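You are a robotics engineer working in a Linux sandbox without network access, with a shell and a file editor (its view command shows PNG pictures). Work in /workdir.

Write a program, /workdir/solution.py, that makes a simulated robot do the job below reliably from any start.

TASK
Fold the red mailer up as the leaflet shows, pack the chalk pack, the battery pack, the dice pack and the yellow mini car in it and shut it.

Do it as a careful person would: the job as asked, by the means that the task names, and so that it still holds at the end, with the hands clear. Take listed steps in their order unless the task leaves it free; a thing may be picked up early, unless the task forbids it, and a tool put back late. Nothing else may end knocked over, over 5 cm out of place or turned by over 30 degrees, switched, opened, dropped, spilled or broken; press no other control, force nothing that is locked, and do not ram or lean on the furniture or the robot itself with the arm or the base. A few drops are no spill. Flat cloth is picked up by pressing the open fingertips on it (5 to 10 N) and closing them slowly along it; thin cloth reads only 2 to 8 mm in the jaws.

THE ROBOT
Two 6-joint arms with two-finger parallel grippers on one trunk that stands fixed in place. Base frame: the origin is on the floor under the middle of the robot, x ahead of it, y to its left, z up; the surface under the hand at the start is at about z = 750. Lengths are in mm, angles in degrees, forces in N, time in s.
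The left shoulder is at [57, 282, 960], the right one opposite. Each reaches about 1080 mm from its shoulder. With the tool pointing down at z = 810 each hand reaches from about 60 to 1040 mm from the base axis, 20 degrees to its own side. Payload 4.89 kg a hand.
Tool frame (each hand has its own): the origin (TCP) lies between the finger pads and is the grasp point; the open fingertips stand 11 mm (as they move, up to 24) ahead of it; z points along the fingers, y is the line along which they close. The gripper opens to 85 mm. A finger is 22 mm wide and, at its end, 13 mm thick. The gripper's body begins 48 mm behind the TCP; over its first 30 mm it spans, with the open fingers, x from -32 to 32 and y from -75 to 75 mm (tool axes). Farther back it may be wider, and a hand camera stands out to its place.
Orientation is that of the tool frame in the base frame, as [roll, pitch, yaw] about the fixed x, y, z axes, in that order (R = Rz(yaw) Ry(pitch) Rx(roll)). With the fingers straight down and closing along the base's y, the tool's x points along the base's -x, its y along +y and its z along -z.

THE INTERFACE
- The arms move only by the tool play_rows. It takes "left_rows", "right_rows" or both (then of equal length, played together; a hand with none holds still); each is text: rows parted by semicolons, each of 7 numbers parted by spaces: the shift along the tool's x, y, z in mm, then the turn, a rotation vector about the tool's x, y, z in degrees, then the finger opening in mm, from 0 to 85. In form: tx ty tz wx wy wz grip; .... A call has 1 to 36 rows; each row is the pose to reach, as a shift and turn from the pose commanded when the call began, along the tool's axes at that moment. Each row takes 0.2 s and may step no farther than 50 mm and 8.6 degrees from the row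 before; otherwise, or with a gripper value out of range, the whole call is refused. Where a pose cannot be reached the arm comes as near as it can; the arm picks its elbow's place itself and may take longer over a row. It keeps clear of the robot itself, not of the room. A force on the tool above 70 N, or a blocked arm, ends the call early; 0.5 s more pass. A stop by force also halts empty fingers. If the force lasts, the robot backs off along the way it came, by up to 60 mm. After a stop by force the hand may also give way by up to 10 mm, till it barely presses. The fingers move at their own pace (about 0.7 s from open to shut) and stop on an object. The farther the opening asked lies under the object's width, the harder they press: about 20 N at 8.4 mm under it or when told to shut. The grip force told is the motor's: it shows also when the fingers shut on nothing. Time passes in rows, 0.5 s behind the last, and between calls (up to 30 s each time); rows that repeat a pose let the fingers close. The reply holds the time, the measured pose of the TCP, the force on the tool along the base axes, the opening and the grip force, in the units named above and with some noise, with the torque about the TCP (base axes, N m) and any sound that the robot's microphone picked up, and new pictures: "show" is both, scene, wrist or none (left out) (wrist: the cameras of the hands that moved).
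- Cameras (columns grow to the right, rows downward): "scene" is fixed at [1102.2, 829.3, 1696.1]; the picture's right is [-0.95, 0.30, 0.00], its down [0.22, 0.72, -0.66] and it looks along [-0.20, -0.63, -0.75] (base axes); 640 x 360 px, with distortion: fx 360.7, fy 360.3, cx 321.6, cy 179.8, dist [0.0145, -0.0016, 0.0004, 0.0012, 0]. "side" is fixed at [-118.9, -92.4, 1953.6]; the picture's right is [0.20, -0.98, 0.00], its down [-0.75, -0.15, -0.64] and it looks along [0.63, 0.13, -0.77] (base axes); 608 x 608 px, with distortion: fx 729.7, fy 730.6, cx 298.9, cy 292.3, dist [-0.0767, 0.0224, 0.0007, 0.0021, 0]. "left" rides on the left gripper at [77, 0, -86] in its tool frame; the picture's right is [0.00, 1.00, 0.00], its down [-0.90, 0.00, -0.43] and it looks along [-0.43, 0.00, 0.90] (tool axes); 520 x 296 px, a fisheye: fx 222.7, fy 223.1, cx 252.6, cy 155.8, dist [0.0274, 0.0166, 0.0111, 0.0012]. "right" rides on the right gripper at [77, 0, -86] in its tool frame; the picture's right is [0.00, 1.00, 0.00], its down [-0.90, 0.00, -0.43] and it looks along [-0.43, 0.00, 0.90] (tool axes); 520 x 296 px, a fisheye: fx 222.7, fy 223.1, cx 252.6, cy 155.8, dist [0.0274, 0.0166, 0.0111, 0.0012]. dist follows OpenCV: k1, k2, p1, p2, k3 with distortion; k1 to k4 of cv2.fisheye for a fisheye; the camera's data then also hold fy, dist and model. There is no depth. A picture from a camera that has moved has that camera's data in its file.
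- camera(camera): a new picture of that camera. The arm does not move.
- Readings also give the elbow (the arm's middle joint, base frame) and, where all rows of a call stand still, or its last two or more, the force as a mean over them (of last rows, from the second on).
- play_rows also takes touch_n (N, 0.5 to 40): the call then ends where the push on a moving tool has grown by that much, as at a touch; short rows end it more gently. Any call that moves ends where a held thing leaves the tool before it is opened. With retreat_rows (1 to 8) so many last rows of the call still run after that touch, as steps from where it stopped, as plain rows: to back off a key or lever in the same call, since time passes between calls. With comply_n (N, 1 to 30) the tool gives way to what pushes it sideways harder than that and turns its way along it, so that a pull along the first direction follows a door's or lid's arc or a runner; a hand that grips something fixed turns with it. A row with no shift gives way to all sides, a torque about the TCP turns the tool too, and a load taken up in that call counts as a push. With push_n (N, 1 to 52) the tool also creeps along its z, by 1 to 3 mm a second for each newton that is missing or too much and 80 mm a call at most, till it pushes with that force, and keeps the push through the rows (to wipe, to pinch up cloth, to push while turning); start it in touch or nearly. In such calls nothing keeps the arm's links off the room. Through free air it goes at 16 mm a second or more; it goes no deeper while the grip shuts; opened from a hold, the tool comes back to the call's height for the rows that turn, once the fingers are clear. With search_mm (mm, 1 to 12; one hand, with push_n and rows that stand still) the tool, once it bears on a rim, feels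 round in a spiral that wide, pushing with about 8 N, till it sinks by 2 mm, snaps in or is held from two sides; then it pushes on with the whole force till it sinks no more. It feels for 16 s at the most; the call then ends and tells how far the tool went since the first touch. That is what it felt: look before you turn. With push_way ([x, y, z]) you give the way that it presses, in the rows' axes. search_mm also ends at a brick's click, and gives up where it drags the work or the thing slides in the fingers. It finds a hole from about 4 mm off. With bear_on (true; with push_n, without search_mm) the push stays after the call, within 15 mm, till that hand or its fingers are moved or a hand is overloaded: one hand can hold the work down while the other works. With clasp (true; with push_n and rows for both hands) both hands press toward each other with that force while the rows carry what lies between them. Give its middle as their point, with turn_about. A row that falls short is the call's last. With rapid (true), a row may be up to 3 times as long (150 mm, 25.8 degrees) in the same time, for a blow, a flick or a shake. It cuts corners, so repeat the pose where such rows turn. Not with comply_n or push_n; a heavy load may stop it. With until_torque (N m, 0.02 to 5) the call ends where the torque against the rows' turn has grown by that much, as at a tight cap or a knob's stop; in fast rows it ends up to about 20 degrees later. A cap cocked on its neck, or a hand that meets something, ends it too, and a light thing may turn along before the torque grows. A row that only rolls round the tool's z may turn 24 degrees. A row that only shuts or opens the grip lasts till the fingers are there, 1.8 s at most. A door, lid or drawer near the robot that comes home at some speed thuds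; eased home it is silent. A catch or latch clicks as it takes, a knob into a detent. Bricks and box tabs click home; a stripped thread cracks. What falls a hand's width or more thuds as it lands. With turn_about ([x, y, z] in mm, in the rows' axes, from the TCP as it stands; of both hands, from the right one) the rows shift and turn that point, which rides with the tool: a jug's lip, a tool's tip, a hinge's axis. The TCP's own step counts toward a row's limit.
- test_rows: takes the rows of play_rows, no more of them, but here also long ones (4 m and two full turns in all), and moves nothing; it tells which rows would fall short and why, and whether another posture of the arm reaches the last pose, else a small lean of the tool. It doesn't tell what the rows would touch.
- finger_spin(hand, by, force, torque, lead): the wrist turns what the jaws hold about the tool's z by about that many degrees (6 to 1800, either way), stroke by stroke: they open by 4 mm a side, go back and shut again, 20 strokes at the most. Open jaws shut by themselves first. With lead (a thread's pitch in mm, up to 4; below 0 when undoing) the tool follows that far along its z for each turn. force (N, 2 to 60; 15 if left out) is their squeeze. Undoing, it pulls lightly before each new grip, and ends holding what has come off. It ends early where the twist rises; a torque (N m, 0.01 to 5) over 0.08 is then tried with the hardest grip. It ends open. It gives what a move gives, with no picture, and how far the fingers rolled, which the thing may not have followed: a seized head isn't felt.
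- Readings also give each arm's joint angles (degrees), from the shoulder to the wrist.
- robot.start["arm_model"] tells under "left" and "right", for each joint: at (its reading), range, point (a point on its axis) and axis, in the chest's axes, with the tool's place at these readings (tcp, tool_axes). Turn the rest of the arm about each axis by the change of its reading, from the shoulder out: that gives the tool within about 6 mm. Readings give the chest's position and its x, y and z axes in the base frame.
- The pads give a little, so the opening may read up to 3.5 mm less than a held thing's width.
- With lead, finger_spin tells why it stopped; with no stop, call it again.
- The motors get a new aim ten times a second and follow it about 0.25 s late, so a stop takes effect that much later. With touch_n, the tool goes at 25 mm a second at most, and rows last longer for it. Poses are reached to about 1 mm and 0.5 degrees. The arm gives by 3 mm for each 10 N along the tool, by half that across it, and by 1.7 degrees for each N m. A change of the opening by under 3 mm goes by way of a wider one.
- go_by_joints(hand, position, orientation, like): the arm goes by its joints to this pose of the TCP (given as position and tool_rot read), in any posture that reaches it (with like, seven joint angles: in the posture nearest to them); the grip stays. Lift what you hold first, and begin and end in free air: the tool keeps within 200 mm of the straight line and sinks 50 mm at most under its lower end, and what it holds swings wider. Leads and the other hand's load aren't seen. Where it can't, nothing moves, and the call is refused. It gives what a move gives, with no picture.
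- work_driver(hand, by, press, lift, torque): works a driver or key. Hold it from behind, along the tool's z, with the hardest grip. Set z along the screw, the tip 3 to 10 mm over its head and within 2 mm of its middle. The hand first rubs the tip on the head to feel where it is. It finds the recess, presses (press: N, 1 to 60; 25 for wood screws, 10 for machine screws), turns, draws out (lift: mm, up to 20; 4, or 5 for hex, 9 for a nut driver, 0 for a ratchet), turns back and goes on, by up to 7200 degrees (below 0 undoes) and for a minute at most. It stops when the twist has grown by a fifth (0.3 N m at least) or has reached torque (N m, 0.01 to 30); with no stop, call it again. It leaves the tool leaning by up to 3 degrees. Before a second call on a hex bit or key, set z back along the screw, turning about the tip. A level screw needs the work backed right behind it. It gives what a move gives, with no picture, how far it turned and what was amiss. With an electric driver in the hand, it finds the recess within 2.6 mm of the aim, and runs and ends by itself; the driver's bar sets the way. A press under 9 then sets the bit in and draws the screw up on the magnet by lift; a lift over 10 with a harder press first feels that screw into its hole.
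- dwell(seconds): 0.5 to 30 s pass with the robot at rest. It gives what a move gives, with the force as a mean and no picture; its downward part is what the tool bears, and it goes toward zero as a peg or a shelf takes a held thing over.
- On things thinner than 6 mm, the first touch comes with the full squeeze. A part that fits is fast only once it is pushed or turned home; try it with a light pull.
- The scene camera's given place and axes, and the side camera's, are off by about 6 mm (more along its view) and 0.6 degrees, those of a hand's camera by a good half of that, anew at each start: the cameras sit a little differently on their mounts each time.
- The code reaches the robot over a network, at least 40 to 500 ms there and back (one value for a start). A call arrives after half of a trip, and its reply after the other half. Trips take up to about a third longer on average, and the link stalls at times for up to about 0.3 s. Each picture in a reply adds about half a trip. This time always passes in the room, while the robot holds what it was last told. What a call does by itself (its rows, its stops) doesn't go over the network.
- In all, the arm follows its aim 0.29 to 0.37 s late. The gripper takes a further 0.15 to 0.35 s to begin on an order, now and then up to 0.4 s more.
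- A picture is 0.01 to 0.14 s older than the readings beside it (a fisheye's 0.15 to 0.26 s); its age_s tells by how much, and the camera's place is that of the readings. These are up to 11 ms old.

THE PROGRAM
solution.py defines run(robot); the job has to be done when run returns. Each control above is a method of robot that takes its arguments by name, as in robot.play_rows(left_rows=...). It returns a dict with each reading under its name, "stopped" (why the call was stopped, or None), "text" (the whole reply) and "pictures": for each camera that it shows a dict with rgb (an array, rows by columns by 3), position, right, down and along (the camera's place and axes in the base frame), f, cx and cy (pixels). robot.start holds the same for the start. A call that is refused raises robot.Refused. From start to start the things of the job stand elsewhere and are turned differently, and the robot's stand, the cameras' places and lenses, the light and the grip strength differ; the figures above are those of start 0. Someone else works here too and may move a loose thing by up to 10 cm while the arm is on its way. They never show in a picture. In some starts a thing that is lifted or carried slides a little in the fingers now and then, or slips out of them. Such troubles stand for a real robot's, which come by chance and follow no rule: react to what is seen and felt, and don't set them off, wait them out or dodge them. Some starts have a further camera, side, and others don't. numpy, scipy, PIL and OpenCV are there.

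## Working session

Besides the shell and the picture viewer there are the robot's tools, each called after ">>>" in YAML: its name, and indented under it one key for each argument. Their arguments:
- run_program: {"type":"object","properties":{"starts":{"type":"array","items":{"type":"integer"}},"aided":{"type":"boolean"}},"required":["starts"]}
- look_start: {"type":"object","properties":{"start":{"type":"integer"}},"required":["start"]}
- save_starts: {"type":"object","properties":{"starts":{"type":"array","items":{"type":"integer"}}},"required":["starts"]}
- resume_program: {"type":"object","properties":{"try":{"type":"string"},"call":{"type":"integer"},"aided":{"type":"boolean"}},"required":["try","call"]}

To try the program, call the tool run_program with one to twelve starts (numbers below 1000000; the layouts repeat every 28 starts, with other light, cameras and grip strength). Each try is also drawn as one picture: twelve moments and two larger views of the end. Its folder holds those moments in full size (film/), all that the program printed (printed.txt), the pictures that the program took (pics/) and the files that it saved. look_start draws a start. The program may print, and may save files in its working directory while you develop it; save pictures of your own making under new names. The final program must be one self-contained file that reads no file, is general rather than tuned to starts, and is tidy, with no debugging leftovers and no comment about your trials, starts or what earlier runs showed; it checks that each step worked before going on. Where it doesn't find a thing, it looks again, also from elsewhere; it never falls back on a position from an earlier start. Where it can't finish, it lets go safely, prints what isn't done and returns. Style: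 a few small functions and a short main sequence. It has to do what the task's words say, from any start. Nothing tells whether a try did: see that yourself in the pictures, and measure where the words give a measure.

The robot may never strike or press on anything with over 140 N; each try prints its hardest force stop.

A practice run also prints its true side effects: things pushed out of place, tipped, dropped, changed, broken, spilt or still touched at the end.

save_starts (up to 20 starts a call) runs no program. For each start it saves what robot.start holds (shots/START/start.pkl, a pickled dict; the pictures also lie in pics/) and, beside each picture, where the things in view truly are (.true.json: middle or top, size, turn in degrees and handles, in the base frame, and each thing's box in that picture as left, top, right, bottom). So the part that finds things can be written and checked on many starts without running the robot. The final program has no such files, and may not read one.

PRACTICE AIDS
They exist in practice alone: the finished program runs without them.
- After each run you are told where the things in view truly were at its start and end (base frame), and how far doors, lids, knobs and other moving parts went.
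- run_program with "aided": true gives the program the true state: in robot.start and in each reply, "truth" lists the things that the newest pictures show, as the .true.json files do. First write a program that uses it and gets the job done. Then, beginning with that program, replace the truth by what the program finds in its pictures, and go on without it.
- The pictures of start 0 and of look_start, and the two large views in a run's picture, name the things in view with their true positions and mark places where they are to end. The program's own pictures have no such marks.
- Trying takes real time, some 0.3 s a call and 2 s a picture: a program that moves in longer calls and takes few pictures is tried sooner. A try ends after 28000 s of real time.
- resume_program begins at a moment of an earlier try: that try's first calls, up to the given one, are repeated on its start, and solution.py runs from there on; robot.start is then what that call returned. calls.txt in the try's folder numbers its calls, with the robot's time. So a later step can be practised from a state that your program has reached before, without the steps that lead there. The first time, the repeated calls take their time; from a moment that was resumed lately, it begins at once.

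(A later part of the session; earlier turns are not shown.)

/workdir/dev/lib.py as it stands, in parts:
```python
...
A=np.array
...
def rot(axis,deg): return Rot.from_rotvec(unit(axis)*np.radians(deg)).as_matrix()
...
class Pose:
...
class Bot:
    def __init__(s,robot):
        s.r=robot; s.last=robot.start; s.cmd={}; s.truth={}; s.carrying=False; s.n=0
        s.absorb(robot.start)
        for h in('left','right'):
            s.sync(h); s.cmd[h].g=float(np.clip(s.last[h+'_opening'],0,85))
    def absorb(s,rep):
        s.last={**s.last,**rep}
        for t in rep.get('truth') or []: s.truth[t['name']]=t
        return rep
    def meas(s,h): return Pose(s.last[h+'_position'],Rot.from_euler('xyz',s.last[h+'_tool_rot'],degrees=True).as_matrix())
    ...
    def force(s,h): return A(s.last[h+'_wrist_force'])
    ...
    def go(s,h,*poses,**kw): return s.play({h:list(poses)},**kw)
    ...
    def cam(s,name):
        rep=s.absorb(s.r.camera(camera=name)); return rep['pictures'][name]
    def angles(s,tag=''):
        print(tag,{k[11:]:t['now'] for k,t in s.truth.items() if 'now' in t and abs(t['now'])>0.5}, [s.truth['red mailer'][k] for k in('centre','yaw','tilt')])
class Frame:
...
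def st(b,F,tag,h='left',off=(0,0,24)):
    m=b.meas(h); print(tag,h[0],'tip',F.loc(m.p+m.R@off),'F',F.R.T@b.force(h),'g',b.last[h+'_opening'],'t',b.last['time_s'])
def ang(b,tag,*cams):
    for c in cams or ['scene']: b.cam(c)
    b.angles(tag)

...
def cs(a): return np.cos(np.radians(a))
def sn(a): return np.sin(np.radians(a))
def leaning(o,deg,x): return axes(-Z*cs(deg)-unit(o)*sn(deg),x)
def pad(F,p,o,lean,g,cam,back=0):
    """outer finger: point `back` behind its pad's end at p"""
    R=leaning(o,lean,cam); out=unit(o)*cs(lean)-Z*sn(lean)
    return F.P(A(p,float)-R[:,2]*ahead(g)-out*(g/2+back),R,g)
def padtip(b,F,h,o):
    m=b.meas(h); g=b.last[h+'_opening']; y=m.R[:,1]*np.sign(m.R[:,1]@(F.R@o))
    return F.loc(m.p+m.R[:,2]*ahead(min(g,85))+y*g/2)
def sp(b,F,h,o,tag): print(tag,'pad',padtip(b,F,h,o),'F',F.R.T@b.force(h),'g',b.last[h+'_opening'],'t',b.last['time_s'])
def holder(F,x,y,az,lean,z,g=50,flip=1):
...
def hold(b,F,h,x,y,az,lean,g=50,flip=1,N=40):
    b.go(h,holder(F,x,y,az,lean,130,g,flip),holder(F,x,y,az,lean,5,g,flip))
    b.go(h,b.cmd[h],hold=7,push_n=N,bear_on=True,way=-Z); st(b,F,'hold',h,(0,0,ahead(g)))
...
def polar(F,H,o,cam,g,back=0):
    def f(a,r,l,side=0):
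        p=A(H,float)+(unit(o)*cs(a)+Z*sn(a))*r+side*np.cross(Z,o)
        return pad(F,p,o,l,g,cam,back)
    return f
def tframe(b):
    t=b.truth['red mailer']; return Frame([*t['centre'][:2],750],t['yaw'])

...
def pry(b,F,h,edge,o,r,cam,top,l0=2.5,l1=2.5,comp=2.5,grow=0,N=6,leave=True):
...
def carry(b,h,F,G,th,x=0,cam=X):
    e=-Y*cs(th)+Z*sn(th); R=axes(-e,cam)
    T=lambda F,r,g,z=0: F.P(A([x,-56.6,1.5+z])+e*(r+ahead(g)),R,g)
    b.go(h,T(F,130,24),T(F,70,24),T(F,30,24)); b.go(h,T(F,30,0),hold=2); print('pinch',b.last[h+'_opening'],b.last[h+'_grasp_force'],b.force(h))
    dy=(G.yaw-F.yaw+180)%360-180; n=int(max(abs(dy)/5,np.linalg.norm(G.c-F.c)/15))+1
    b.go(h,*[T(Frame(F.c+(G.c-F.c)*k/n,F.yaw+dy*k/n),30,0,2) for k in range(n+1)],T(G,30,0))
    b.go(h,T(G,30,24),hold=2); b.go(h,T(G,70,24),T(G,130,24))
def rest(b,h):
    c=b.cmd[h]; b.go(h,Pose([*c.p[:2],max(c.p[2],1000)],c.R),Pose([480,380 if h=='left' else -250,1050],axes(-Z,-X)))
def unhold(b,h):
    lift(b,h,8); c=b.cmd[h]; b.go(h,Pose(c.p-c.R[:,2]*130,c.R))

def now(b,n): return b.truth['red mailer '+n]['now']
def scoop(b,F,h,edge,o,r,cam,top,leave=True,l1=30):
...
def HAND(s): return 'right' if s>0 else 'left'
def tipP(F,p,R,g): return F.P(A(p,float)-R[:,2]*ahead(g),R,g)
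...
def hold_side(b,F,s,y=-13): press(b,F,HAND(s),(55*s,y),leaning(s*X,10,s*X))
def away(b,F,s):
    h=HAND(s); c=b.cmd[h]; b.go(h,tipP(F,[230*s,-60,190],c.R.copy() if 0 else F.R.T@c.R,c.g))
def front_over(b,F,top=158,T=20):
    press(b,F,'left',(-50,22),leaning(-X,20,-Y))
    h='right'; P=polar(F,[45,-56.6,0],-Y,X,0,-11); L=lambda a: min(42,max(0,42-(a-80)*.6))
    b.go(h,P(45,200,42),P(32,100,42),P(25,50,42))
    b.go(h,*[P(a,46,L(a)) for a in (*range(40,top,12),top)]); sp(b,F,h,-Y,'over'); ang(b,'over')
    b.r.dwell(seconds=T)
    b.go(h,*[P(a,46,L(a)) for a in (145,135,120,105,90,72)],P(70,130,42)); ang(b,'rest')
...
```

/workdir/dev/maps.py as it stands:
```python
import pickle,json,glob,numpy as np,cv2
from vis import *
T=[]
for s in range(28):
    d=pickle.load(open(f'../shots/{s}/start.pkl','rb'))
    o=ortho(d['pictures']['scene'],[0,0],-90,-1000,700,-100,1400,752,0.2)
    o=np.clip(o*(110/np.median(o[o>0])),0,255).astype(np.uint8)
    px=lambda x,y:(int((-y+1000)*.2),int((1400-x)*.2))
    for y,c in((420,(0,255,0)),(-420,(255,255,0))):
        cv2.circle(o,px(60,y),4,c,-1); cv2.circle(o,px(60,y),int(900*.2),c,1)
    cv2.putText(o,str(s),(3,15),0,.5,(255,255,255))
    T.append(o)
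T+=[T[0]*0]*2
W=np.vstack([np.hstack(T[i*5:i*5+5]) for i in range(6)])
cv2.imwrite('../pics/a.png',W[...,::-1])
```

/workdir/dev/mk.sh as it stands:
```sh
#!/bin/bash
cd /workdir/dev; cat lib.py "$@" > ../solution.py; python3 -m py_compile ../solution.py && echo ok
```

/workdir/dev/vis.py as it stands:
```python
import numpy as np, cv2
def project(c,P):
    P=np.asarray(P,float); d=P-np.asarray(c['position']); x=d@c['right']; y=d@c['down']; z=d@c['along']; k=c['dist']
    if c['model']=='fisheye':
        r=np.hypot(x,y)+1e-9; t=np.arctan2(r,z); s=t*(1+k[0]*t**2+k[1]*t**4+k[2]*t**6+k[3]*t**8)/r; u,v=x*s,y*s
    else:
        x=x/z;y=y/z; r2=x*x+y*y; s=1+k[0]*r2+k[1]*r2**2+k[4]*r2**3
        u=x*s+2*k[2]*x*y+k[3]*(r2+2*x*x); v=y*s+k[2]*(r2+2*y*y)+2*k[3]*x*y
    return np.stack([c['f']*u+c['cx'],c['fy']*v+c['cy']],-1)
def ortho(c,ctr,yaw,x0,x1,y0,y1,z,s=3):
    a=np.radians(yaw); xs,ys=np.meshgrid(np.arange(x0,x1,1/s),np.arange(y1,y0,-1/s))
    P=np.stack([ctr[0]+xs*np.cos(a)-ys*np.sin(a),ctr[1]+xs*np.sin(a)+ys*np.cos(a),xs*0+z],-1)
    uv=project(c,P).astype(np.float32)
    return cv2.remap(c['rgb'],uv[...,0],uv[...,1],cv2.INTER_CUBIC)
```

```bash
cd /workdir
cat >> dev/lib.py <<'E'

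def ear(b,F,s,e,top=150,T=5):
    h=HAND(s); R=rot(X,10)@leaning(s*X,40,-Y); H=A([100*s,56.6*e,14])
    def P(a,r=34):
        d=s*X*cs(a)-e*Y*sn(a); n=e*Y*cs(a)+s*X*sn(a)
        return tipP(F,H+d*r+n*13,R,0)
    Q=lambda x,y,z: tipP(F,[s*x,e*y,z],R,0)
    b.go(h,Q(215,60,110),Q(195,115,70),Q(137,112,14),Q(137,75,14),*[P(a) for a in (*range(45,top,15),top)],mm=25); st(b,F,'ear',h)
    b.r.dwell(seconds=T)
    b.go(h,*[P(a) for a in (*range(top-15,60,-15),60)],Q(215,30,110)); ang(b,'rest',h,'scene','side')
def roll(b,F,s):
    h=HAND(s); o=s*X
    M=lambda x,z,l,g: tipP(F,[s*x,0,z],leaning(o,l,-Y),g)
    b.go(h,M(260,110,45,35),M(225,45,45,35),M(165,75,45,35),M(125,80,45,35),mm=20); st(b,F,'r1',h); ang(b,'r1','scene','side')
    b.go(h,M(100,68,42,35),M(92,55,38,35),mm=8); st(b,F,'r2',h); ang(b,'r2','scene','side')
    b.go(h,M(90,40,20,35),M(90,25,5,30),mm=8); st(b,F,'r3',h); ang(b,'r3','scene','side')
    b.go(h,M(94,22,0,20),M(97,22,0,14),M(99,22,0,8),M(99.5,22,0,0),hold=4); st(b,F,'r4',h); ang(b,'r4','scene','side')
    b.go(h,M(99,22,0,25),hold=2); b.go(h,M(99,100,0,25),M(200,150,20,25)); ang(b,'r5',h,'scene','side')
E
python3 - <<'E'
import re
s=open('/workdir/dev/lib.py').read()
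s=s.replace("print(tag,{k[11:]:t['now'] for k,t in s.truth.items() if 'now' in t and abs(t['now'])>0.5}, [s.truth['red mailer'][k] for k in('centre','yaw','tilt')])",
"m=s.truth['red mailer']; print(tag,' '.join('%s=%.0f'%(''.join(w[0] for w in k[11:].split()),t['now']) for k,t in sorted(s.truth.items()) if 'now' in t and abs(t['now'])>1.5), *m['centre'],m['yaw'],m['tilt'])")
s=s.replace("n=int(max(abs(dy)/5,np.linalg.norm(G.c-F.c)/15))+1\n    b.go(h,*[T(Frame(F.c+(G.c-F.c)*k/n,F.yaw+dy*k/n),30,0,2) for k in range(n+1)]",
"n=int(max(abs(dy)/2.5,np.linalg.norm(G.c-F.c)/8))+1\n    b.go(h,*[T(Frame(F.c+(G.c-F.c)*k,F.yaw+dy*k),30,0,2) for k in (1-np.cos(np.linspace(0,np.pi,n+1)))/2]")
open('/workdir/dev/lib.py','w').write(s)
E
cat > dev/e13.py <<'E'
def run(robot):
    b=Bot(robot); F=Frame([685,69,750],-167); h='right'; o=Y; cam=X
    b.cmd['left'].g=50; b.cmd[h].g=0
    P=polar(F,[117,56.6,0],o,cam,0,-11)
    L=lambda a: max(0,42-(a-80)*.6)
    b.go(h,P(164,46,0,50),P(170,46,0,50)); sp(b,F,h,o,'over'); ang(b,'over')
    b.r.dwell(seconds=15); ang(b,'over')
    b.go(h,*[P(a,46,L(a),50) for a in (160,150,140,130,120,110,100,90,80,72)],P(65,100,45,50),P(60,170,30,50)); ang(b,'rest')
    unhold(b,'left'); rest(b,'right'); ang(b,'free')
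    F=tframe(b)
    carry(b,'left',F,Frame([640,130,750],-85),b.truth['red mailer front wall']['now'],-35,X); ang(b,'dragged','scene','side')
    F=tframe(b)
    b.go('left',tipP(F,[-120,-60,220],leaning(-X,20,-Y),0))
    front_over(b,F,T=10); unhold(b,'left'); ang(b,'free','scene','side'); F=tframe(b)
    hold_side(b,F,-1); ear(b,F,1,-1); ear(b,F,1,1)
    F=tframe(b); pry(b,F,'right',[223,0,0],X,120,-Y,28,grow=.12)
    F=tframe(b); scoop(b,F,'right',[223,0,0],X,120,-Y,90)
    roll(b,F,1)
E
dev/mk.sh e13.py
```

```text
ok
```

>>> resume_program:
  try: "022_start19"
  call: 40
  aided: true

```text
start 19: the program ran to its end; ended at 228 s after 76 calls; force stops 0; side effects: mailer is still touched; picture: runs/026_start19/film.png
truly, at the start (base frame, mm): red mailer middle [685.0, 70.0, 751.0], turned -166.0 degrees; chalk pack middle [514.0, -242.0, 767.0], turned 52.0 degrees; red mailer inside top [686.0, 66.0, 753.0], turned -166.0 degrees; battery pack middle [456.0, -202.0, 767.0], turned 58.0 degrees; dice pack middle [399.0, -161.0, 768.0], turned 64.0 degrees; yellow mini car middle [571.0, -282.0, 769.0], turned 49.0 degrees; goods board middle [485.0, -222.0, 754.0], turned 55.0 degrees; red mailer right front ear middle [544.0, 123.0, 751.0], turned to -0.0 degrees (shut 90.0, open 0.0); red mailer right outer wall middle [556.0, 39.0, 751.0], turned to -0.0 degrees (shut 90.0, open 0.0); red mailer right wall top middle [524.0, 31.0, 751.0], turned to 0.0 degrees (shut 90.0, open 0.0); red mailer right inner wall middle [493.0, 24.0, 751.0], turned to 0.0 degrees (shut 90.0, open 0.0); red mailer right lid wing middle [615.0, -123.0, 751.0], turned to 0.0 degrees (shut 90.0, open 0.0); red mailer front wall middle [665.0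, 154.0, 751.0], turned to 0.0 degrees (shut 90.0, open 0.0); red mailer right back ear middle [584.0, -41.0, 751.0], turned to 0.0 degrees (shut 90.0, open 0.0); red mailer back wall middle [706.0, -13.0, 751.0], turned to -0.0 degrees (shut 90.0, open 0.0); red mailer tuck flap middle [745.0, -174.0, 751.0], turned to -0.0 degrees (shut 90.0, open 0.0)
truly, at the end (base frame, mm): red mailer middle [646.0, 131.0, 751.0], turned -84.0 degrees; chalk pack middle [514.0, -242.0, 767.0], turned 52.0 degrees; red mailer inside top [650.0, 131.0, 753.0], turned -84.0 degrees; battery pack middle [456.0, -202.0, 767.0], turned 58.0 degrees; dice pack middle [399.0, -161.0, 768.0], turned 64.0 degrees; yellow mini car middle [571.0, -282.0, 769.0], turned 49.0 degrees; red mailer front wall middle [587.0, 125.0, 781.0], turned to 83.9 degrees (shut 90.0, open 0.0); red mailer left outer wall middle [632.0, 263.0, 752.0], turned to 0.3 degrees (shut 90.0, open 0.0); red mailer left front ear middle [568.0, 248.0, 779.0], turned to -13.5 degrees (shut 90.0, open 0.0); red mailer back wall middle [703.0, 137.0, 781.0], turned to 88.1 degrees (shut 90.0, open 0.0); red mailer left back ear middle [708.0, 256.0, 779.0], turned to -43.9 degrees (shut 90.0, open 0.0); red mailer left wall top middle [629.0, 296.0, 752.0], turned to -0.3 degrees (shut 90.0, open 0.0); red mailer right lid wing middle [734.0, 26.0, 863.0], turned to 1.2 degrees (shut 90.0, open 0.0); red mailer left lid wing middle [711.0, 252.0, 863.0], turned to -0.0 degrees (shut 90.0, open 0.0); red mailer right inner wall middle [658.0, 16.0, 818.0], turned to 52.3 degrees (shut 90.0, open 0.0); red mailer right wall top middle [661.0, -9.0, 800.0], turned to 46.8 degrees (shut 90.0, open 0.0)
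truly, parts that move: red mailer right front ear turns from 90 (shut) to 0 (open) degrees: -0 at the start, -29.1 to 155.6 on the way, 89.3 at the end; red mailer right outer wall turns from 90 (shut) to 0 (open) degrees: -0 at the start, -0 to 90.4 on the way, 88.8 at the end; red mailer right wall top turns from 90 (shut) to 0 (open) degrees: 0 at the start, -0.2 to 87.6 on the way, 46.8 at the end; red mailer right inner wall turns from 90 (shut) to 0 (open) degrees: 0 at the start, -0.1 to 92.5 on the way, 52.3 at the end; red mailer right lid wing turns from 90 (shut) to 0 (open) degrees: 0 at the start, 0 to 1.4 on the way, 1.2 at the end; red mailer front wall turns from 90 (shut) to 0 (open) degrees: 0 at the start, 0 to 147.3 on the way, 83.9 at the end; red mailer right back ear turns from 90 (shut) to 0 (open) degrees: 0 at the start, -77 to 150 on the way, 89.4 at the end; red mailer back wall turns from 90 (shut) to 0 (open) degrees: -0 at the start, -0 to 160.5 on the way, 88.1 at the end
6.6 27.7 18.1] F [ 4.9 25.8 27.6] g 0.1 t 76.0
over bw=154 fw=45 l=-28 rbe=-52 686.0 69.0 751.0 -167.0 0
over bw=160 fw=45 l=-36 rbe=-77 686.0 70.0 751.0 -167.0 0
rest bw=95 fw=45 l=-17 rbe=-44 686.0 70.0 751.0 -167.0 0
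   (left)
free bw=94 fw=45 l=-17 rbe=-44 687.0 70.0 751.0 -167.0 0
pinch 2.7 14.7 [ 0.  -0.1  2.3]
dragged bw=89 fw=44 lbe=-44 l=-17 rbe=-44 641.0 131.0 751.0 -85.0 0
hold l tip [-50.4  20.3   2.7] F [ -1.7 -10.9  40.1] g 0.0 t 127.9
over pad [ 39.3 -25.4  25. ] F [-1.1 -8.  14.9] g 0.1 t 135.3
over bw=86 fw=145 lbe=-44 lfe=-22 l=-17 rbe=-44 rfe=-22 645.0 131.0 751.0 -84.0 0
rest bw=86 fw=88 lbe=-44 lfe=-14 l=-17 rbe=-44 rfe=-14 646.0 131.0 751.0 -84.0 0
free bw=86 fw=87 lbe=-44 lfe=-14 l=-17 rbe=-44 rfe=-14 644.0 131.0 751.0 -84.0 0
hold l tip [-57.9 -15.9   4. ] F [-1.8 -9.6 41.3] g 0.0 t 157.7
ear r tip [ 73.7 -28.7  14.2] F [0.7 1.2 0.4] g 0.1 t 164.8
rest bw=86 fw=83 lbe=-44 lfe=-14 l=-17 rbe=-44 rfe=156 645.0 131.0 751.0 -84.0 0
ear r tip [73.9 28.2 13.9] F [ 0.4 -0.4  0.4] g 0.1 t 178.3
rest bw=88 fw=83 lbe=-44 lfe=-14 l=-17 rbe=150 rfe=91 646.0 131.0 751.0 -84.0 0
table pad [226.8   0.3   0.2] F [ 1.6 -1.4  2.9] g 85.3 t 192.8
edge pad [225.9   0.7   0. ] F [6.3 0.5 0.3] g 85.3 t 195.8
top pad [205.6   0.4  56.5] F [ 2.7 -0.6  1. ] g 85.3 t 197.9
top bw=88 fw=83 lbe=-44 lfe=-14 l=-17 rbe=88 rfe=91 riw=15 row=11 rwt=21 646.0 131.0 751.0 -84.0 0
rest bw=88 fw=83 lbe=-44 lfe=-14 l=-17 rbe=88 rfe=91 rwt=6 646.0 131.0 751.0 -84.0 0
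table pad [230.7   2.7   1.4] F [0.5 0.3 3.2] g 85.4 t 203.4
top pad [103.6  -0.2 110. ] F [1.5 0.6 0.1] g 85.2 t 207.6
top bw=88 fw=83 lbe=-44 lfe=-14 l=-17 rbe=88 rfe=91 riw=7 rwt=14 646.0 131.0 751.0 -84.0 0
rest bw=88 fw=83 lbe=-44 lfe=-14 l=-17 rbe=88 rfe=91 rwt=7 646.0 131.0 751.0 -84.0 0
r1 r tip [125.2  -0.3  79.3] F [ 1.2  0.2 -0.2] g 34.8 t 214.6
r1 bw=88 fw=83 lbe=-44 lfe=-14 l=-17 rbe=89 rfe=91 riw=3 row=83 rwt=10 646.0 131.0 751.0 -84.0 0
r2 r tip [92.1  0.6 56.3] F [0.9 1.7 2.7] g 35.7 t 216.8
r2 bw=88 fw=83 lbe=-44 lfe=-14 l=-17 rbe=90 rfe=91 riw=11 row=90 rwt=65 646.0 131.0 751.0 -84.0 0
r3 r tip [90.5 -0.6 24.7] F [-2.1  0.2  0.2] g 30.5 t 219.5
r3 bw=88 fw=84 lbe=-44 lfe=-14 l=-17 rbe=89 rfe=89 riw=61 row=88 rwt=88 646.0 131.0 751.0 -84.0 0
r4 r tip [97.1 -0.  24.7] F [-6.4  0.1  4.5] g 16.1 t 222.1
r4 bw=88 fw=84 lbe=-44 lfe=-14 l=-17 rbe=89 rfe=89 riw=92 row=89 rwt=78 646.0 131.0 751.0 -84.0 0
r5 bw=88 fw=84 lbe=-44 lfe=-14 l=-17 rbe=89 rfe=89 riw=52 row=89 rwt=47 646.0 131.0 751.0 -84.0 0
```

```bash
cd /workdir; cat runs/026*/printed.txt
```

```text
over pad [66.6 27.7 18.1] F [ 4.9 25.8 27.6] g 0.1 t 76.0
over bw=154 fw=45 l=-28 rbe=-52 686.0 69.0 751.0 -167.0 0
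over bw=160 fw=45 l=-36 rbe=-77 686.0 70.0 751.0 -167.0 0
rest bw=95 fw=45 l=-17 rbe=-44 686.0 70.0 751.0 -167.0 0
   (left)
free bw=94 fw=45 l=-17 rbe=-44 687.0 70.0 751.0 -167.0 0
pinch 2.7 14.7 [ 0.  -0.1  2.3]
dragged bw=89 fw=44 lbe=-44 l=-17 rbe=-44 641.0 131.0 751.0 -85.0 0
hold l tip [-50.4  20.3   2.7] F [ -1.7 -10.9  40.1] g 0.0 t 127.9
over pad [ 39.3 -25.4  25. ] F [-1.1 -8.  14.9] g 0.1 t 135.3
over bw=86 fw=145 lbe=-44 lfe=-22 l=-17 rbe=-44 rfe=-22 645.0 131.0 751.0 -84.0 0
rest bw=86 fw=88 lbe=-44 lfe=-14 l=-17 rbe=-44 rfe=-14 646.0 131.0 751.0 -84.0 0
free bw=86 fw=87 lbe=-44 lfe=-14 l=-17 rbe=-44 rfe=-14 644.0 131.0 751.0 -84.0 0
hold l tip [-57.9 -15.9   4. ] F [-1.8 -9.6 41.3] g 0.0 t 157.7
ear r tip [ 73.7 -28.7  14.2] F [0.7 1.2 0.4] g 0.1 t 164.8
rest bw=86 fw=83 lbe=-44 lfe=-14 l=-17 rbe=-44 rfe=156 645.0 131.0 751.0 -84.0 0
ear r tip [73.9 28.2 13.9] F [ 0.4 -0.4  0.4] g 0.1 t 178.3
rest bw=88 fw=83 lbe=-44 lfe=-14 l=-17 rbe=150 rfe=91 646.0 131.0 751.0 -84.0 0
table pad [226.8   0.3   0.2] F [ 1.6 -1.4  2.9] g 85.3 t 192.8
edge pad [225.9   0.7   0. ] F [6.3 0.5 0.3] g 85.3 t 195.8
top pad [205.6   0.4  56.5] F [ 2.7 -0.6  1. ] g 85.3 t 197.9
top bw=88 fw=83 lbe=-44 lfe=-14 l=-17 rbe=88 rfe=91 riw=15 row=11 rwt=21 646.0 131.0 751.0 -84.0 0
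rest bw=88 fw=83 lbe=-44 lfe=-14 l=-17 rbe=88 rfe=91 rwt=6 646.0 131.0 751.0 -84.0 0
table pad [230.7   2.7   1.4] F [0.5 0.3 3.2] g 85.4 t 203.4
top pad [103.6  -0.2 110. ] F [1.5 0.6 0.1] g 85.2 t 207.6
top bw=88 fw=83 lbe=-44 lfe=-14 l=-17 rbe=88 rfe=91 riw=7 rwt=14 646.0 131.0 751.0 -84.0 0
rest bw=88 fw=83 lbe=-44 lfe=-14 l=-17 rbe=88 rfe=91 rwt=7 646.0 131.0 751.0 -84.0 0
r1 r tip [125.2  -0.3  79.3] F [ 1.2  0.2 -0.2] g 34.8 t 214.6
r1 bw=88 fw=83 lbe=-44 lfe=-14 l=-17 rbe=89 rfe=91 riw=3 row=83 rwt=10 646.0 131.0 751.0 -84.0 0
r2 r tip [92.1  0.6 56.3] F [0.9 1.7 2.7] g 35.7 t 216.8
r2 bw=88 fw=83 lbe=-44 lfe=-14 l=-17 rbe=90 rfe=91 riw=11 row=90 rwt=65 646.0 131.0 751.0 -84.0 0
r3 r tip [90.5 -0.6 24.7] F [-2.1  0.2  0.2] g 30.5 t 219.5
r3 bw=88 fw=84 lbe=-44 lfe=-14 l=-17 rbe=89 rfe=89 riw=61 row=88 rwt=88 646.0 131.0 751.0 -84.0 0
r4 r tip [97.1 -0.  24.7] F [-6.4  0.1  4.5] g 16.1 t 222.1
r4 bw=88 fw=84 lbe=-44 lfe=-14 l=-17 rbe=89 rfe=89 riw=92 row=89 rwt=78 646.0 131.0 751.0 -84.0 0
r5 bw=88 fw=84 lbe=-44 lfe=-14 l=-17 rbe=89 rfe=89 riw=52 row=89 rwt=47 646.0 131.0 751.0 -84.0 0
```

```bash
cd /workdir; tail -n 24 runs/026_start19/calls.txt | tr '\n' ';'; ls runs/026_start19/pics/*.png | xargs -n1 basename | tr '\n' ' '
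python3 - <<'E'
s=open('/workdir/dev/lib.py').read()
s=s.replace("if 'now' in t and abs(t['now'])>1.5)","if 'now' in t and k in s.fresh)")
s=s.replace("s.truth={};","s.truth={}; s.fresh=set();").replace("s.truth[t['name']]=t","s.truth[t['name']]=t; s.fresh.add(t['name'])")
s=s.replace("    for c in cams or ['scene']: b.cam(c)","    b.fresh=set()\n    for c in cams or ['scene']: b.cam(c)")
s=s.replace("'g',b.last[h+'_opening'],'t',b.last['time_s'])\ndef ang","'g',b.last[h+'_opening'],b.last[h+'_grasp_force'],'t',b.last['time_s'])\ndef ang")
open('/workdir/dev/lib.py','w').write(s)
E
```

```text
93 200.0 s camera;94 201.5 s play_rows;95 203.4 s play_rows;96 207.6 s play_rows;97 207.6 s camera;98 210.8 s play_rows;99 210.8 s camera;100 214.6 s play_rows;101 214.7 s camera;102 214.8 s camera;103 216.8 s play_rows;104 216.8 s camera;105 216.9 s camera;106 219.5 s play_rows;107 219.6 s camera;108 219.7 s camera;109 222.1 s play_rows;110 222.2 s camera;111 222.3 s camera;112 225.3 s play_rows;113 227.2 s play_rows;114 227.2 s camera;115 227.3 s camera;116 227.4 s camera;055_scene.png 058_scene.png 060_scene.png 066_scene.png 074_scene.png 075_side.png 083_scene.png 087_scene.png 090_scene.png 091_side.png 098_right.png 099_scene.png 100_side.png 105_right.png 106_scene.png 107_side.png 114_scene.png 116_scene.png 120_scene.png 122_scene.png 124_scene.png 125_side.png 127_scene.png 128_side.png 130_scene.png 131_side.png 133_scene.png 134_side.png 137_right.png 138_scene.png 139_side.png 
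```

```bash
cd /workdir; cat > dev/e14.py <<'E'
def run(robot):
    b=Bot(robot); F=Frame([646,131,750],-84.3); h='right'; s=1; o=X
    b.cmd['left'].g=0; b.cmd[h].g=30
    M=lambda x,z,l,g: tipP(F,[s*x,0,z],leaning(o,l,-Y),g)
    b.go(h,M(92,16,0,26),M(95,8,0,20),mm=5); st(b,F,'a',h); ang(b,'a','scene','side',h)
    b.go(h,M(97,8,0,14),M(99,8,0,8),M(99.5,8,0,0),hold=8); st(b,F,'b',h); ang(b,'b','scene','side',h)
    b.go(h,M(101,8,0,0),M(103,8,0,0),hold=4); st(b,F,'c',h); ang(b,'c','scene','side',h)
    b.go(h,M(99,8,0,0)); b.go(h,M(99,8,0,25),hold=2); b.go(h,M(99,100,0,25),M(200,150,20,25)); ang(b,'r5',h,'scene','side')
E
dev/mk.sh e14.py
```

```text
ok
```

>>> resume_program:
  try: "026_start19"
  call: 106
  aided: true

```text
start 19: the program ran to its end; ended at 232 s after 18 calls; force stops 1, the hardest at 70 N; side effects: mailer is still touched; picture: runs/027_start19/film.png
truly, at the start (base frame, mm): red mailer middle [685.0, 70.0, 751.0], turned -166.0 degrees; chalk pack middle [514.0, -242.0, 767.0], turned 52.0 degrees; red mailer inside top [686.0, 66.0, 753.0], turned -166.0 degrees; battery pack middle [456.0, -202.0, 767.0], turned 58.0 degrees; dice pack middle [399.0, -161.0, 768.0], turned 64.0 degrees; yellow mini car middle [571.0, -282.0, 769.0], turned 49.0 degrees; goods board middle [485.0, -222.0, 754.0], turned 55.0 degrees; red mailer right front ear middle [544.0, 123.0, 751.0], turned to -0.0 degrees (shut 90.0, open 0.0); red mailer right outer wall middle [556.0, 39.0, 751.0], turned to -0.0 degrees (shut 90.0, open 0.0); red mailer right wall top middle [524.0, 31.0, 751.0], turned to 0.0 degrees (shut 90.0, open 0.0); red mailer right inner wall middle [493.0, 24.0, 751.0], turned to 0.0 degrees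 (shut 90.0, open 0.0); red mailer right lid wing middle [615.0, -123.0, 751.0], turned to 0.0 degrees (shut 90.0, open 0.0); red mailer front wall middle [665.0, 154.0, 751.0], turned to 0.0 degrees (shut 90.0, open 0.0); red mailer right back ear middle [584.0, -41.0, 751.0], turned to 0.0 degrees (shut 90.0, open 0.0); red mailer back wall middle [706.0, -13.0, 751.0], turned to -0.0 degrees (shut 90.0, open 0.0); red mailer tuck flap middle [745.0, -174.0, 751.0], turned to -0.0 degrees (shut 90.0, open 0.0)
truly, at the end (base frame, mm): red mailer middle [653.0, 129.0, 751.0], turned -82.0 degrees; chalk pack middle [514.0, -242.0, 767.0], turned 52.0 degrees; red mailer inside top [657.0, 129.0, 753.0], turned -82.0 degrees; battery pack middle [456.0, -202.0, 767.0], turned 58.0 degrees; dice pack middle [399.0, -161.0, 768.0], turned 64.0 degrees; yellow mini car middle [571.0, -282.0, 769.0], turned 49.0 degrees; red mailer left outer wall middle [635.0, 261.0, 752.0], turned to 0.3 degrees (shut 90.0, open 0.0); red mailer left front ear middle [570.0, 243.0, 778.0], turned to -2.2 degrees (shut 90.0, open 0.0); red mailer front wall middle [587.0, 120.0, 779.0], turned to 69.9 degrees (shut 90.0, open 0.0); red mailer back wall middle [713.0, 137.0, 781.0], turned to 83.0 degrees (shut 90.0, open 0.0); red mailer left wall top middle [631.0, 293.0, 752.0], turned to -0.3 degrees (shut 90.0, open 0.0); red mailer left back ear middle [714.0, 256.0, 777.0], turned to -43.8 degrees (shut 90.0, open 0.0); red mailer left inner wall middle [627.0, 325.0, 752.0], turned to -0.3 degrees (shut 90.0, open 0.0); red mailer left lid wing middle [724.0, 253.0, 861.0], turned to -0.0 degrees (shut 90.0, open 0.0); red mailer right lid wing middle [754.0, 28.0, 861.0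], turned to 1.2 degrees (shut 90.0, open 0.0); red mailer lid middle [739.0, 140.0, 860.0], turned to -17.3 degrees (shut 90.0, open 0.0)
truly, parts that move: red mailer right front ear turns from 90 (shut) to 0 (open) degrees: -0 at the start, -6 to 164.8 on the way, 92.7 at the end; red mailer right outer wall turns from 90 (shut) to 0 (open) degrees: -0 at the start, -0 to 0.4 on the way, 0.2 at the end; red mailer right wall top turns from 90 (shut) to 0 (open) degrees: 0 at the start, -0.1 to 0 on the way, -0.1 at the end; red mailer right inner wall turns from 90 (shut) to 0 (open) degrees: 0 at the start, -0.1 to 0 on the way, -0.1 at the end; red mailer right lid wing turns from 90 (shut) to 0 (open) degrees: 0 at the start, 0 to 1.4 on the way, 1.2 at the end; red mailer front wall turns from 90 (shut) to 0 (open) degrees: 0 at the start, 0 to 137.2 on the way, 69.9 at the end; red mailer right back ear turns from 90 (shut) to 0 (open) degrees: 0 at the start, -77 to 0 on the way, -44.3 at the end; red mailer back wall turns from 90 (shut) to 0 (open) degrees: -0 at the start, -0 to 160.5 on the way, 83 at the end
   | stops so far: 1, the hardest at 70 N
a r tip [94.2  1.2  8.3] F [-1.2  0.2 -0.9] g 19.5 0.1 t 219.4
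a bw=83 fw=69 lbe=-44 lfe=-2 low=0 lwt=-0 rbe=-44 rfe=97 riw=-0 row=0 rwt=-0 653.0 129.0 751.0 -82.0 0
   | stops so far: 1, the hardest at 70 N
b r tip [100.   -0.1   8.6] F [ 3.9 -0.3  0.1] g 3.8 15.3 t 223.2
b bw=83 fw=70 lbe=-44 lfe=-2 low=0 lwt=-0 rbe=-44 rfe=94 riw=-0 row=0 rwt=-0 653.0 129.0 751.0 -82.0 0
   | stops so far: 1, the hardest at 70 N
c r tip [102.4   0.2   8.5] F [ 3. -2.  1.] g 3.3 15.2 t 225.5
c bw=83 fw=70 lbe=-44 lfe=-2 low=0 lwt=-0 rbe=-44 rfe=91 riw=-0 row=0 rwt=-0 653.0 129.0 751.0 -82.0 0
   | stops so far: 1, the hardest at 70 N
   | stops so far: 1, the hardest at 70 N
   | stops so far: 1, the hardest at 70 N
r5 bw=83 fw=70 lbe=-44 lfe=-2 liw=-0 llw=-0 low=0 lwt=-0 l=-17 rlw=1 653.0 129.0 751.0 -82.0 0
```

```bash
cd /workdir
cat >> dev/lib.py <<'E'

ALL=('scene','side')
def roll(b,F,s):
    h=HAND(s); o=s*X
    M=lambda x,z,l,g: tipP(F,[s*x,0,z],leaning(o,l,-Y),g)
    b.go(h,M(260,110,45,35),M(225,45,45,35),M(165,75,45,35),M(125,80,45,35),mm=20)
    b.go(h,M(100,68,42,35),M(92,55,38,35),M(90,40,20,35),M(90,25,5,30),M(92,16,0,26),M(95,8,0,20),mm=8); st(b,F,'a',h); ang(b,'a',*ALL)
    b.go(h,M(97,8,0,14),M(99,8,0,8),M(99.5,8,0,0),hold=8); st(b,F,'b',h); ang(b,'b',*ALL)
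    if b.last[h+'_opening']>10:
        b.go(h,M(101,8,0,0),M(103,8,0,0),hold=4); st(b,F,'c',h); ang(b,'c',*ALL); b.go(h,M(99,8,0,0))
    b.go(h,M(99,8,0,25),hold=2); b.go(h,M(99,100,0,25),M(200,150,20,25)); ang(b,'r5',h,*ALL)
def step2(b,F,G):
    hold(b,F,'right',40,10,50,30)
    pry(b,F,'left',[-40,-115.1,0],-Y,58.5,X,30)
    F=tframe(b); scoop(b,F,'left',[-40,-115.1,0],-Y,58.5,X,95)
    unhold(b,'right'); ang(b,'free'); F=tframe(b)
    hold(b,F,'left',30,-30,-90,42)
    h='right'; o=Y; cam=X
    pry(b,F,h,[117,211,0],o,157,cam,28,grow=.12)
    F=tframe(b); scoop(b,F,h,[117,212.5,0],o,156,cam,60); assert now(b,'back wall')>10
    F=tframe(b)
    P=polar(F,[117,56.6,0],o,cam,0,-11); L=lambda a: max(0,42-(a-80)*.6)
    b.go(h,P(30,200,15),P(8,180,15))
    b.go(h,P(8,150,15),P(20,143,25),P(35,138,30),P(50,136,35),P(65,134,40),P(80,132,42),P(82,120,42,50),P(85,80,42,50),P(88,48,38,50),mm=20)
    b.go(h,*[P(a,46,L(a),50) for a in (100,110,120,130,140,150,158,164,170)]); sp(b,F,h,o,'over'); ang(b,'over')
    b.r.dwell(seconds=15)
    b.go(h,*[P(a,46,L(a),50) for a in (160,150,140,130,120,110,100,90,80,72)],P(65,100,45,50),P(60,170,30,50)); ang(b,'rest')
    unhold(b,'left'); rest(b,'right'); ang(b,'free',*ALL)
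    F=tframe(b)
    carry(b,'left',F,G,now(b,'front wall'),-35,X); ang(b,'dragged',*ALL)
    F=tframe(b)
    b.go('left',tipP(F,[-120,-60,220],leaning(-X,20,-Y),0))
    front_over(b,F,top=164,T=10); unhold(b,'left'); ang(b,'free',*ALL)
def side(b,s):
    F=tframe(b); h=HAND(s)
    hold_side(b,F,-s); ear(b,F,s,-1); ear(b,F,s,1)
    F=tframe(b); pry(b,F,h,[223*s,0,0],X*s,120,-Y,28,grow=.12)
    F=tframe(b); scoop(b,F,h,[223*s,0,0],X*s,120,-Y,90)
    roll(b,F,s); unhold(b,HAND(-s)); away(b,F,-s); ang(b,'free',*ALL)
E
sed -i "s/^def sp(b,F,h,o,tag): print(tag,'pad'/def sp(b,F,h,o,tag):\n    if tag not in('table','edge'): print(tag,'pad'/" dev/lib.py
cat > dev/e15.py <<'E'
def run(robot):
    b=Bot(robot); F=Frame([685,70,750],-166)
    step2(b,F,Frame([640,130,750],-85)); side(b,1); side(b,-1)
E
dev/mk.sh e15.py
```

```text
ok
```

>>> run_program:
  starts: [19]
  aided: true

```text
start 19: the program crashed; ended at 103 s after 50 calls; force stops 1, the hardest at 70 N; side effects: none; picture: runs/028_start19/film.png
truly, at the start (base frame, mm): red mailer middle [685.0, 70.0, 751.0], turned -166.0 degrees; chalk pack middle [514.0, -242.0, 767.0], turned 52.0 degrees; red mailer inside top [686.0, 66.0, 753.0], turned -166.0 degrees; battery pack middle [456.0, -202.0, 767.0], turned 58.0 degrees; dice pack middle [399.0, -161.0, 768.0], turned 64.0 degrees; yellow mini car middle [571.0, -282.0, 769.0], turned 49.0 degrees; goods board middle [485.0, -222.0, 754.0], turned 55.0 degrees; red mailer right front ear middle [544.0, 123.0, 751.0], turned to -0.0 degrees (shut 90.0, open 0.0); red mailer right outer wall middle [556.0, 39.0, 751.0], turned to -0.0 degrees (shut 90.0, open 0.0); red mailer right wall top middle [524.0, 31.0, 751.0], turned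 to 0.0 degrees (shut 90.0, open 0.0); red mailer right inner wall middle [493.0, 24.0, 751.0], turned to 0.0 degrees (shut 90.0, open 0.0); red mailer right lid wing middle [615.0, -123.0, 751.0], turned to 0.0 degrees (shut 90.0, open 0.0); red mailer front wall middle [665.0, 154.0, 751.0], turned to 0.0 degrees (shut 90.0, open 0.0); red mailer right back ear middle [584.0, -41.0, 751.0], turned to 0.0 degrees (shut 90.0, open 0.0); red mailer back wall middle [706.0, -13.0, 751.0], turned to -0.0 degrees (shut 90.0, open 0.0); red mailer tuck flap middle [745.0, -174.0, 751.0], turned to -0.0 degrees (shut 90.0, open 0.0)
truly, at the end (base frame, mm): red mailer middle [686.0, 69.0, 751.0], turned -167.0 degrees; chalk pack middle [514.0, -242.0, 767.0], turned 52.0 degrees; red mailer inside top [687.0, 65.0, 753.0], turned -167.0 degrees; battery pack middle [456.0, -202.0, 767.0], turned 58.0 degrees; dice pack middle [399.0, -161.0, 768.0], turned 64.0 degrees; yellow mini car middle [571.0, -282.0, 769.0], turned 49.0 degrees; red mailer front wall middle [667.0, 153.0, 752.0], turned to 0.2 degrees (shut 90.0, open 0.0); red mailer left front ear middle [789.0, 179.0, 752.0], turned to 0.0 degrees (shut 90.0, open 0.0); red mailer right front ear middle [545.0, 124.0, 752.0], turned to 0.1 degrees (shut 90.0, open 0.0); red mailer left outer wall middle [816.0, 99.0, 752.0], turned to 0.0 degrees (shut 90.0, open 0.0); red mailer left wall top middle [848.0, 106.0, 752.0], turned to -0.0 degrees (shut 90.0, open 0.0); red mailer back wall middle [698.0, 16.0, 781.0], turned to 93.6 degrees (shut 90.0, open 0.0); red mailer right outer wall middle [556.0, 39.0, 752.0], turned to 0.2 degrees (shut 90.0, open 0.0); red mailer left inner wall middle [879.0,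 113.0, 752.0], turned to -0.0 degrees (shut 90.0, open 0.0); red mailer lid middle [701.0, 5.0, 864.0], turned to -16.8 degrees (shut 90.0, open 0.0); red mailer right wall top middle [524.0, 32.0, 752.0], turned to -0.0 degrees (shut 90.0, open 0.0)
truly, parts that move: red mailer right front ear turns from 90 (shut) to 0 (open) degrees: -0 at the start, -0 to 0.1 on the way, 0.1 at the end; red mailer right outer wall turns from 90 (shut) to 0 (open) degrees: -0 at the start, -0 to 0.2 on the way, 0.2 at the end; red mailer right wall top turns from 90 (shut) to 0 (open) degrees: 0 at the start, 0 to 0 on the way, -0 at the end; red mailer right inner wall turns from 90 (shut) to 0 (open) degrees: 0 at the start, 0 to 0 on the way, -0 at the end; red mailer right lid wing turns from 90 (shut) to 0 (open) degrees: 0 at the start, 0 to 6.8 on the way, 1.4 at the end; red mailer front wall turns from 90 (shut) to 0 (open) degrees: 0 at the start, 0 to 0.2 on the way, 0.2 at the end; red mailer right back ear turns from 90 (shut) to 0 (open) degrees: 0 at the start, -73 to 0 on the way, -41.4 at the end; red mailer back wall turns from 90 (shut) to 0 (open) degrees: -0 at the start, -0 to 159.3 on the way, 93.6 at the end
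0.1  0.4  0.2] g 84.9 t 27.3
top bw=0 fw=0 lfe=-0 low=0 lwt=-0 rbe=0 rfe=0 riw=-0 row=0 rwt=-0 687.0 69.0 751.0 -167.0 0
rest bw=0 fw=0 lfe=-0 low=0 l=-0 rbe=0 rfe=0 riw=-0 row=0 rwt=-0 687.0 69.0 751.0 -167.0 0
   (left)
free bw=0 fw=0 lfe=-0 low=0 lwt=-0 rbe=0 rfe=0 rlw=-0 row=0 rwt=-0 686.0 68.0 752.0 -167.0 0
hold l tip [ 32.  -32.6   8.7] F [ 4.7  2.2 39.3] g 55.0 8.0 t 41.0
top pad [118.4 191.9  70.3] F [0.7 8.  1.6] g 85.6 t 51.0
top bw=12 fw=0 lfe=0 l=22 rbe=0 rfe=0 rlw=7 row=0 rwt=-0 tf=0 686.0 68.0 751.0 -167.0 0
rest bw=-0 fw=0 lfe=0 l=5 rbe=0 rfe=0 rlw=1 row=0 rwt=-0 tf=0 686.0 68.0 751.0 -167.0 0
top pad [118.1 128.2 124.4] F [ 0.4  2.3 -0.8] g 85.1 t 60.8
top bw=48 fw=0 lfe=0 l=19 rbe=0 rfe=0 rlw=4 row=0 rwt=-0 tf=0 686.0 68.0 751.0 -167.0 0
rest bw=18 fw=0 lfe=0 l=7 rbe=0 rfe=0 rlw=1 row=0 rwt=-0 tf=0 686.0 68.0 751.0 -167.0 0
over pad [66.1 28.1 21.3] F [ 7.6 19.1 27.9] g 0.0 t 72.7
over bw=150 fw=0 l=-22 rbe=-35 rfe=0 riw=-0 rlw=1 row=0 rwt=-0 tf=-1 686.0 69.0 751.0 -167.0 0
rest bw=94 fw=0 lfe=0 l=-17 rbe=-41 rfe=0 rlw=1 row=0 rwt=-0 tf=-1 687.0 69.0 751.0 -167.0 0
   (left)
free bw=94 fw=0 lfe=0 l=-17 rbe=-41 rfe=0 rlw=1 row=0 rwt=-0 tf=-1 686.0 69.0 751.0 -167.0 0
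Traceback (most recent call last):
  File "solution.py", line 265, in run
    step2(b,F,Frame([640,130,750],-85)); side(b,1); side(b,-1)
    ~~~~~^^^^^^^^^^^^^^^^^^^^^^^^^^^^^^
  File "solution.py", line 253, in step2
    carry(b,'left',F,G,now(b,'front wall'),-35,X); ang(b,'dragged',*ALL)
    ~~~~~^^^^^^^^^^^^^^^^^^^^^^^^^^^^^^^^^^^^^^^^
  File "solution.py", line 160, in carry
    b.go(h,T(F,130,24),T(F,70,24),T(F,30,24)); b.go(h,T(F,30,0),hold=2); print('pinch',b.last[h+'_opening'],b.last[h+'_grasp_force'],b.force(h))
    ~~~~^^^^^^^^^^^^^^^^^^^^^^^^^^^^^^^^^^^^^
  File "solution.py", line 68, in go
    def go(s,h,*poses,**kw): return s.play({h:list(poses)},**kw)
                                    ~~~~~~^^^^^^^^^^^^^^^^^^^^^^
  File "solution.py", line 63, in play
    if 'touch_n' not in kw: raise RuntimeError(rep['stopped'])
                            ^^^^^^^^^^^^^^^^^^^^^^^^^^^^^^^^^^
RuntimeError: stopped in row 14 (left hand): the force on the tool passed its limit at 70 N (the readings are from after the stop); the commanded pose is now the measured one
```

```bash
cd /workdir; head -8 runs/028*/printed.txt; head -14 runs/022*/printed.txt; grep -n "shots" -r dev/maps.py | head -2; python3 -c "
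import json
for t in json.load(open('shots/19/pics/000_scene.true.json')) if isinstance(json.load(open('shots/19/pics/000_scene.true.json')),list) else [json.load(open('shots/19/pics/000_scene.true.json'))]: print(str(t)[:300])
" | head -5
```

```text
hold r tip [40.8  9.5  6. ] F [ 4.9 -1.8 39.8] g 56.9 11.4 t 5.5
top pad [ -40.2 -102.6   29.5] F [-0.5  0.2  0.4] g 85.3 t 17.6
top bw=0 fw=0 lfe=-0 low=0 lwt=-0 rbe=0 rfe=0 riw=-0 row=0 rwt=-0 687.0 69.0 751.0 -167.0 0
rest bw=0 fw=0 lfe=-0 low=0 l=-0 rbe=0 rfe=0 riw=-0 row=0 rwt=-0 687.0 69.0 751.0 -167.0 0
top pad [-39.5 -52.8  47.2] F [-0.1  0.4  0.2] g 84.9 t 27.3
top bw=0 fw=0 lfe=-0 low=0 lwt=-0 rbe=0 rfe=0 riw=-0 row=0 rwt=-0 687.0 69.0 751.0 -167.0 0
rest bw=0 fw=0 lfe=-0 low=0 l=-0 rbe=0 rfe=0 riw=-0 row=0 rwt=-0 687.0 69.0 751.0 -167.0 0
   (left)
hold r tip [40.7  9.5  5.8] F [ 4.8 -2.2 39.6] g 57.3 t 6.3
table pad [ -39.6 -121.9    0.1] F [0.1 0.1 5.1] g 85.0 t 12.5
edge pad [ -39.6 -114.9   -0. ] F [-0.4 -6.9  0.8] g 85.0 t 15.5
top pad [ -40.9 -106.    28.8] F [-0.3 -9.3 -0.4] g 85.5 t 17.8
top {'front wall': 29.5} [[686.0, 70.0, 751.0], -167.0, 0]
rest {'front wall': 10.7} [[686.0, 70.0, 751.0], -167.0, 0]
table pad [ -41.4 -124.7    1.5] F [ 1.  -0.3  3.5] g 85.6 t 24.7
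top pad [-39.5 -54.6  47.5] F [ 1.3 -4.2  2.4] g 85.4 t 28.9
top {'front wall': 92.4} [[686.0, 70.0, 751.0], -167.0, 0]
rest {'front wall': 45.7} [[686.0, 70.0, 751.0], -167.0, 0]
   (left)
free {'front wall': 45.6} [[684.0, 69.0, 752.0], -167.0, 0]
hold l tip [ 32.  -33.5   8.8] F [ 3.   0.4 40.3] g 54.4 t 43.9
table pad [116.  220.1  -0.1] F [1.6 1.8 4.7] g 85.3 t 49.6
5:    d=pickle.load(open(f'../shots/{s}/start.pkl','rb'))
{'time_s': 0.0, 'things': [{'name': 'red mailer', 'centre': [685.0, 70.0, 751.0], 'size': [206.0, 113.0, 3.0], 'yaw': -166.0, 'tilt': 0, 'foot_top_z': [750.0, 753.0], 'box': [311, 149, 370, 193]}, {'name': 'chalk pack', 'centre': [514.0, -242.0, 767.0], 'size': [74.0, 33.0, 17.0], 'yaw': 52.0, 'tilt
```

```bash
cd /workdir; cat > dev/e16.py <<'E'
def run(robot):
    b=Bot(robot); F=tframe(b); h='left'; o=-Y; cam=X; out=open('log.txt','w')
    hold(b,F,'right',40,10,50,30)
    def S():
        p=padtip(b,F,h,o); f=F.R.T@b.force(h); return '(%.1f %.1f|%.1f %.1f)'%(p[1]+115.1,p[2],-f[1],f[2])
    for rep in range(3):
      for v in 'ABCDE':
        ang(b,'',); F=tframe(b); edge=A([-40,-115.1,0]); l0=2.5
        P=lambda p,l=l0: pad(F,p,o,l,85,cam); ow=F.R@o; log=v+' '
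        b.go(h,P(edge+8*o+Z*25),P(edge+7*o+Z*4.5))
        b.go(h,b.cmd[h],hold=5,push_n=4,way=-Z); log+=S()
        if v in 'AE':
            m=b.meas(h); b.go(h,Pose(m.p-ow*2,m.R)); b.go(h,b.cmd[h],hold=6,push_n=6,way=-ow)
        if v=='B':
            b.go(h,b.cmd[h],hold=9,push_n=9,way=-ow*cs(20)-Z*sn(20))
        if v=='C':
            c=b.cmd[h]; b.go(h,*[Pose(c.p-ow*k,c.R) for k in range(2,20,2)],touch_n=7)
        if v=='D':
            c=b.cmd[h]; b.go(h,*[Pose(c.p-ow*k,c.R) for k in range(3,13,3)])
        log+=S(); c=b.cmd[h]
        up=lambda z,d: Pose(c.p+Z*z-ow*d,c.R)
        k=0 if v=='D' else 2.5
        if v=='E': b.go(h,up(0,k),up(12,k+1))
        else:
            b.go(h,up(1,k/2),up(3,k)); log+=S()
            b.go(h,up(7,k+.3),up(12,k+1))
        log+=S(); b.cam('scene'); log+=' fw=%.1f'%now(b,'front wall')
        b.go(h,up(3,0),up(3,-10),up(20,-10))
        out.write(log+'\n'); out.flush()
E
dev/mk.sh e16.py; sed -i 's/^    def angles(s,tag=..):/&\n        if not tag: return/' dev/lib.py; dev/mk.sh e16.py
```

```text
ok
ok
```

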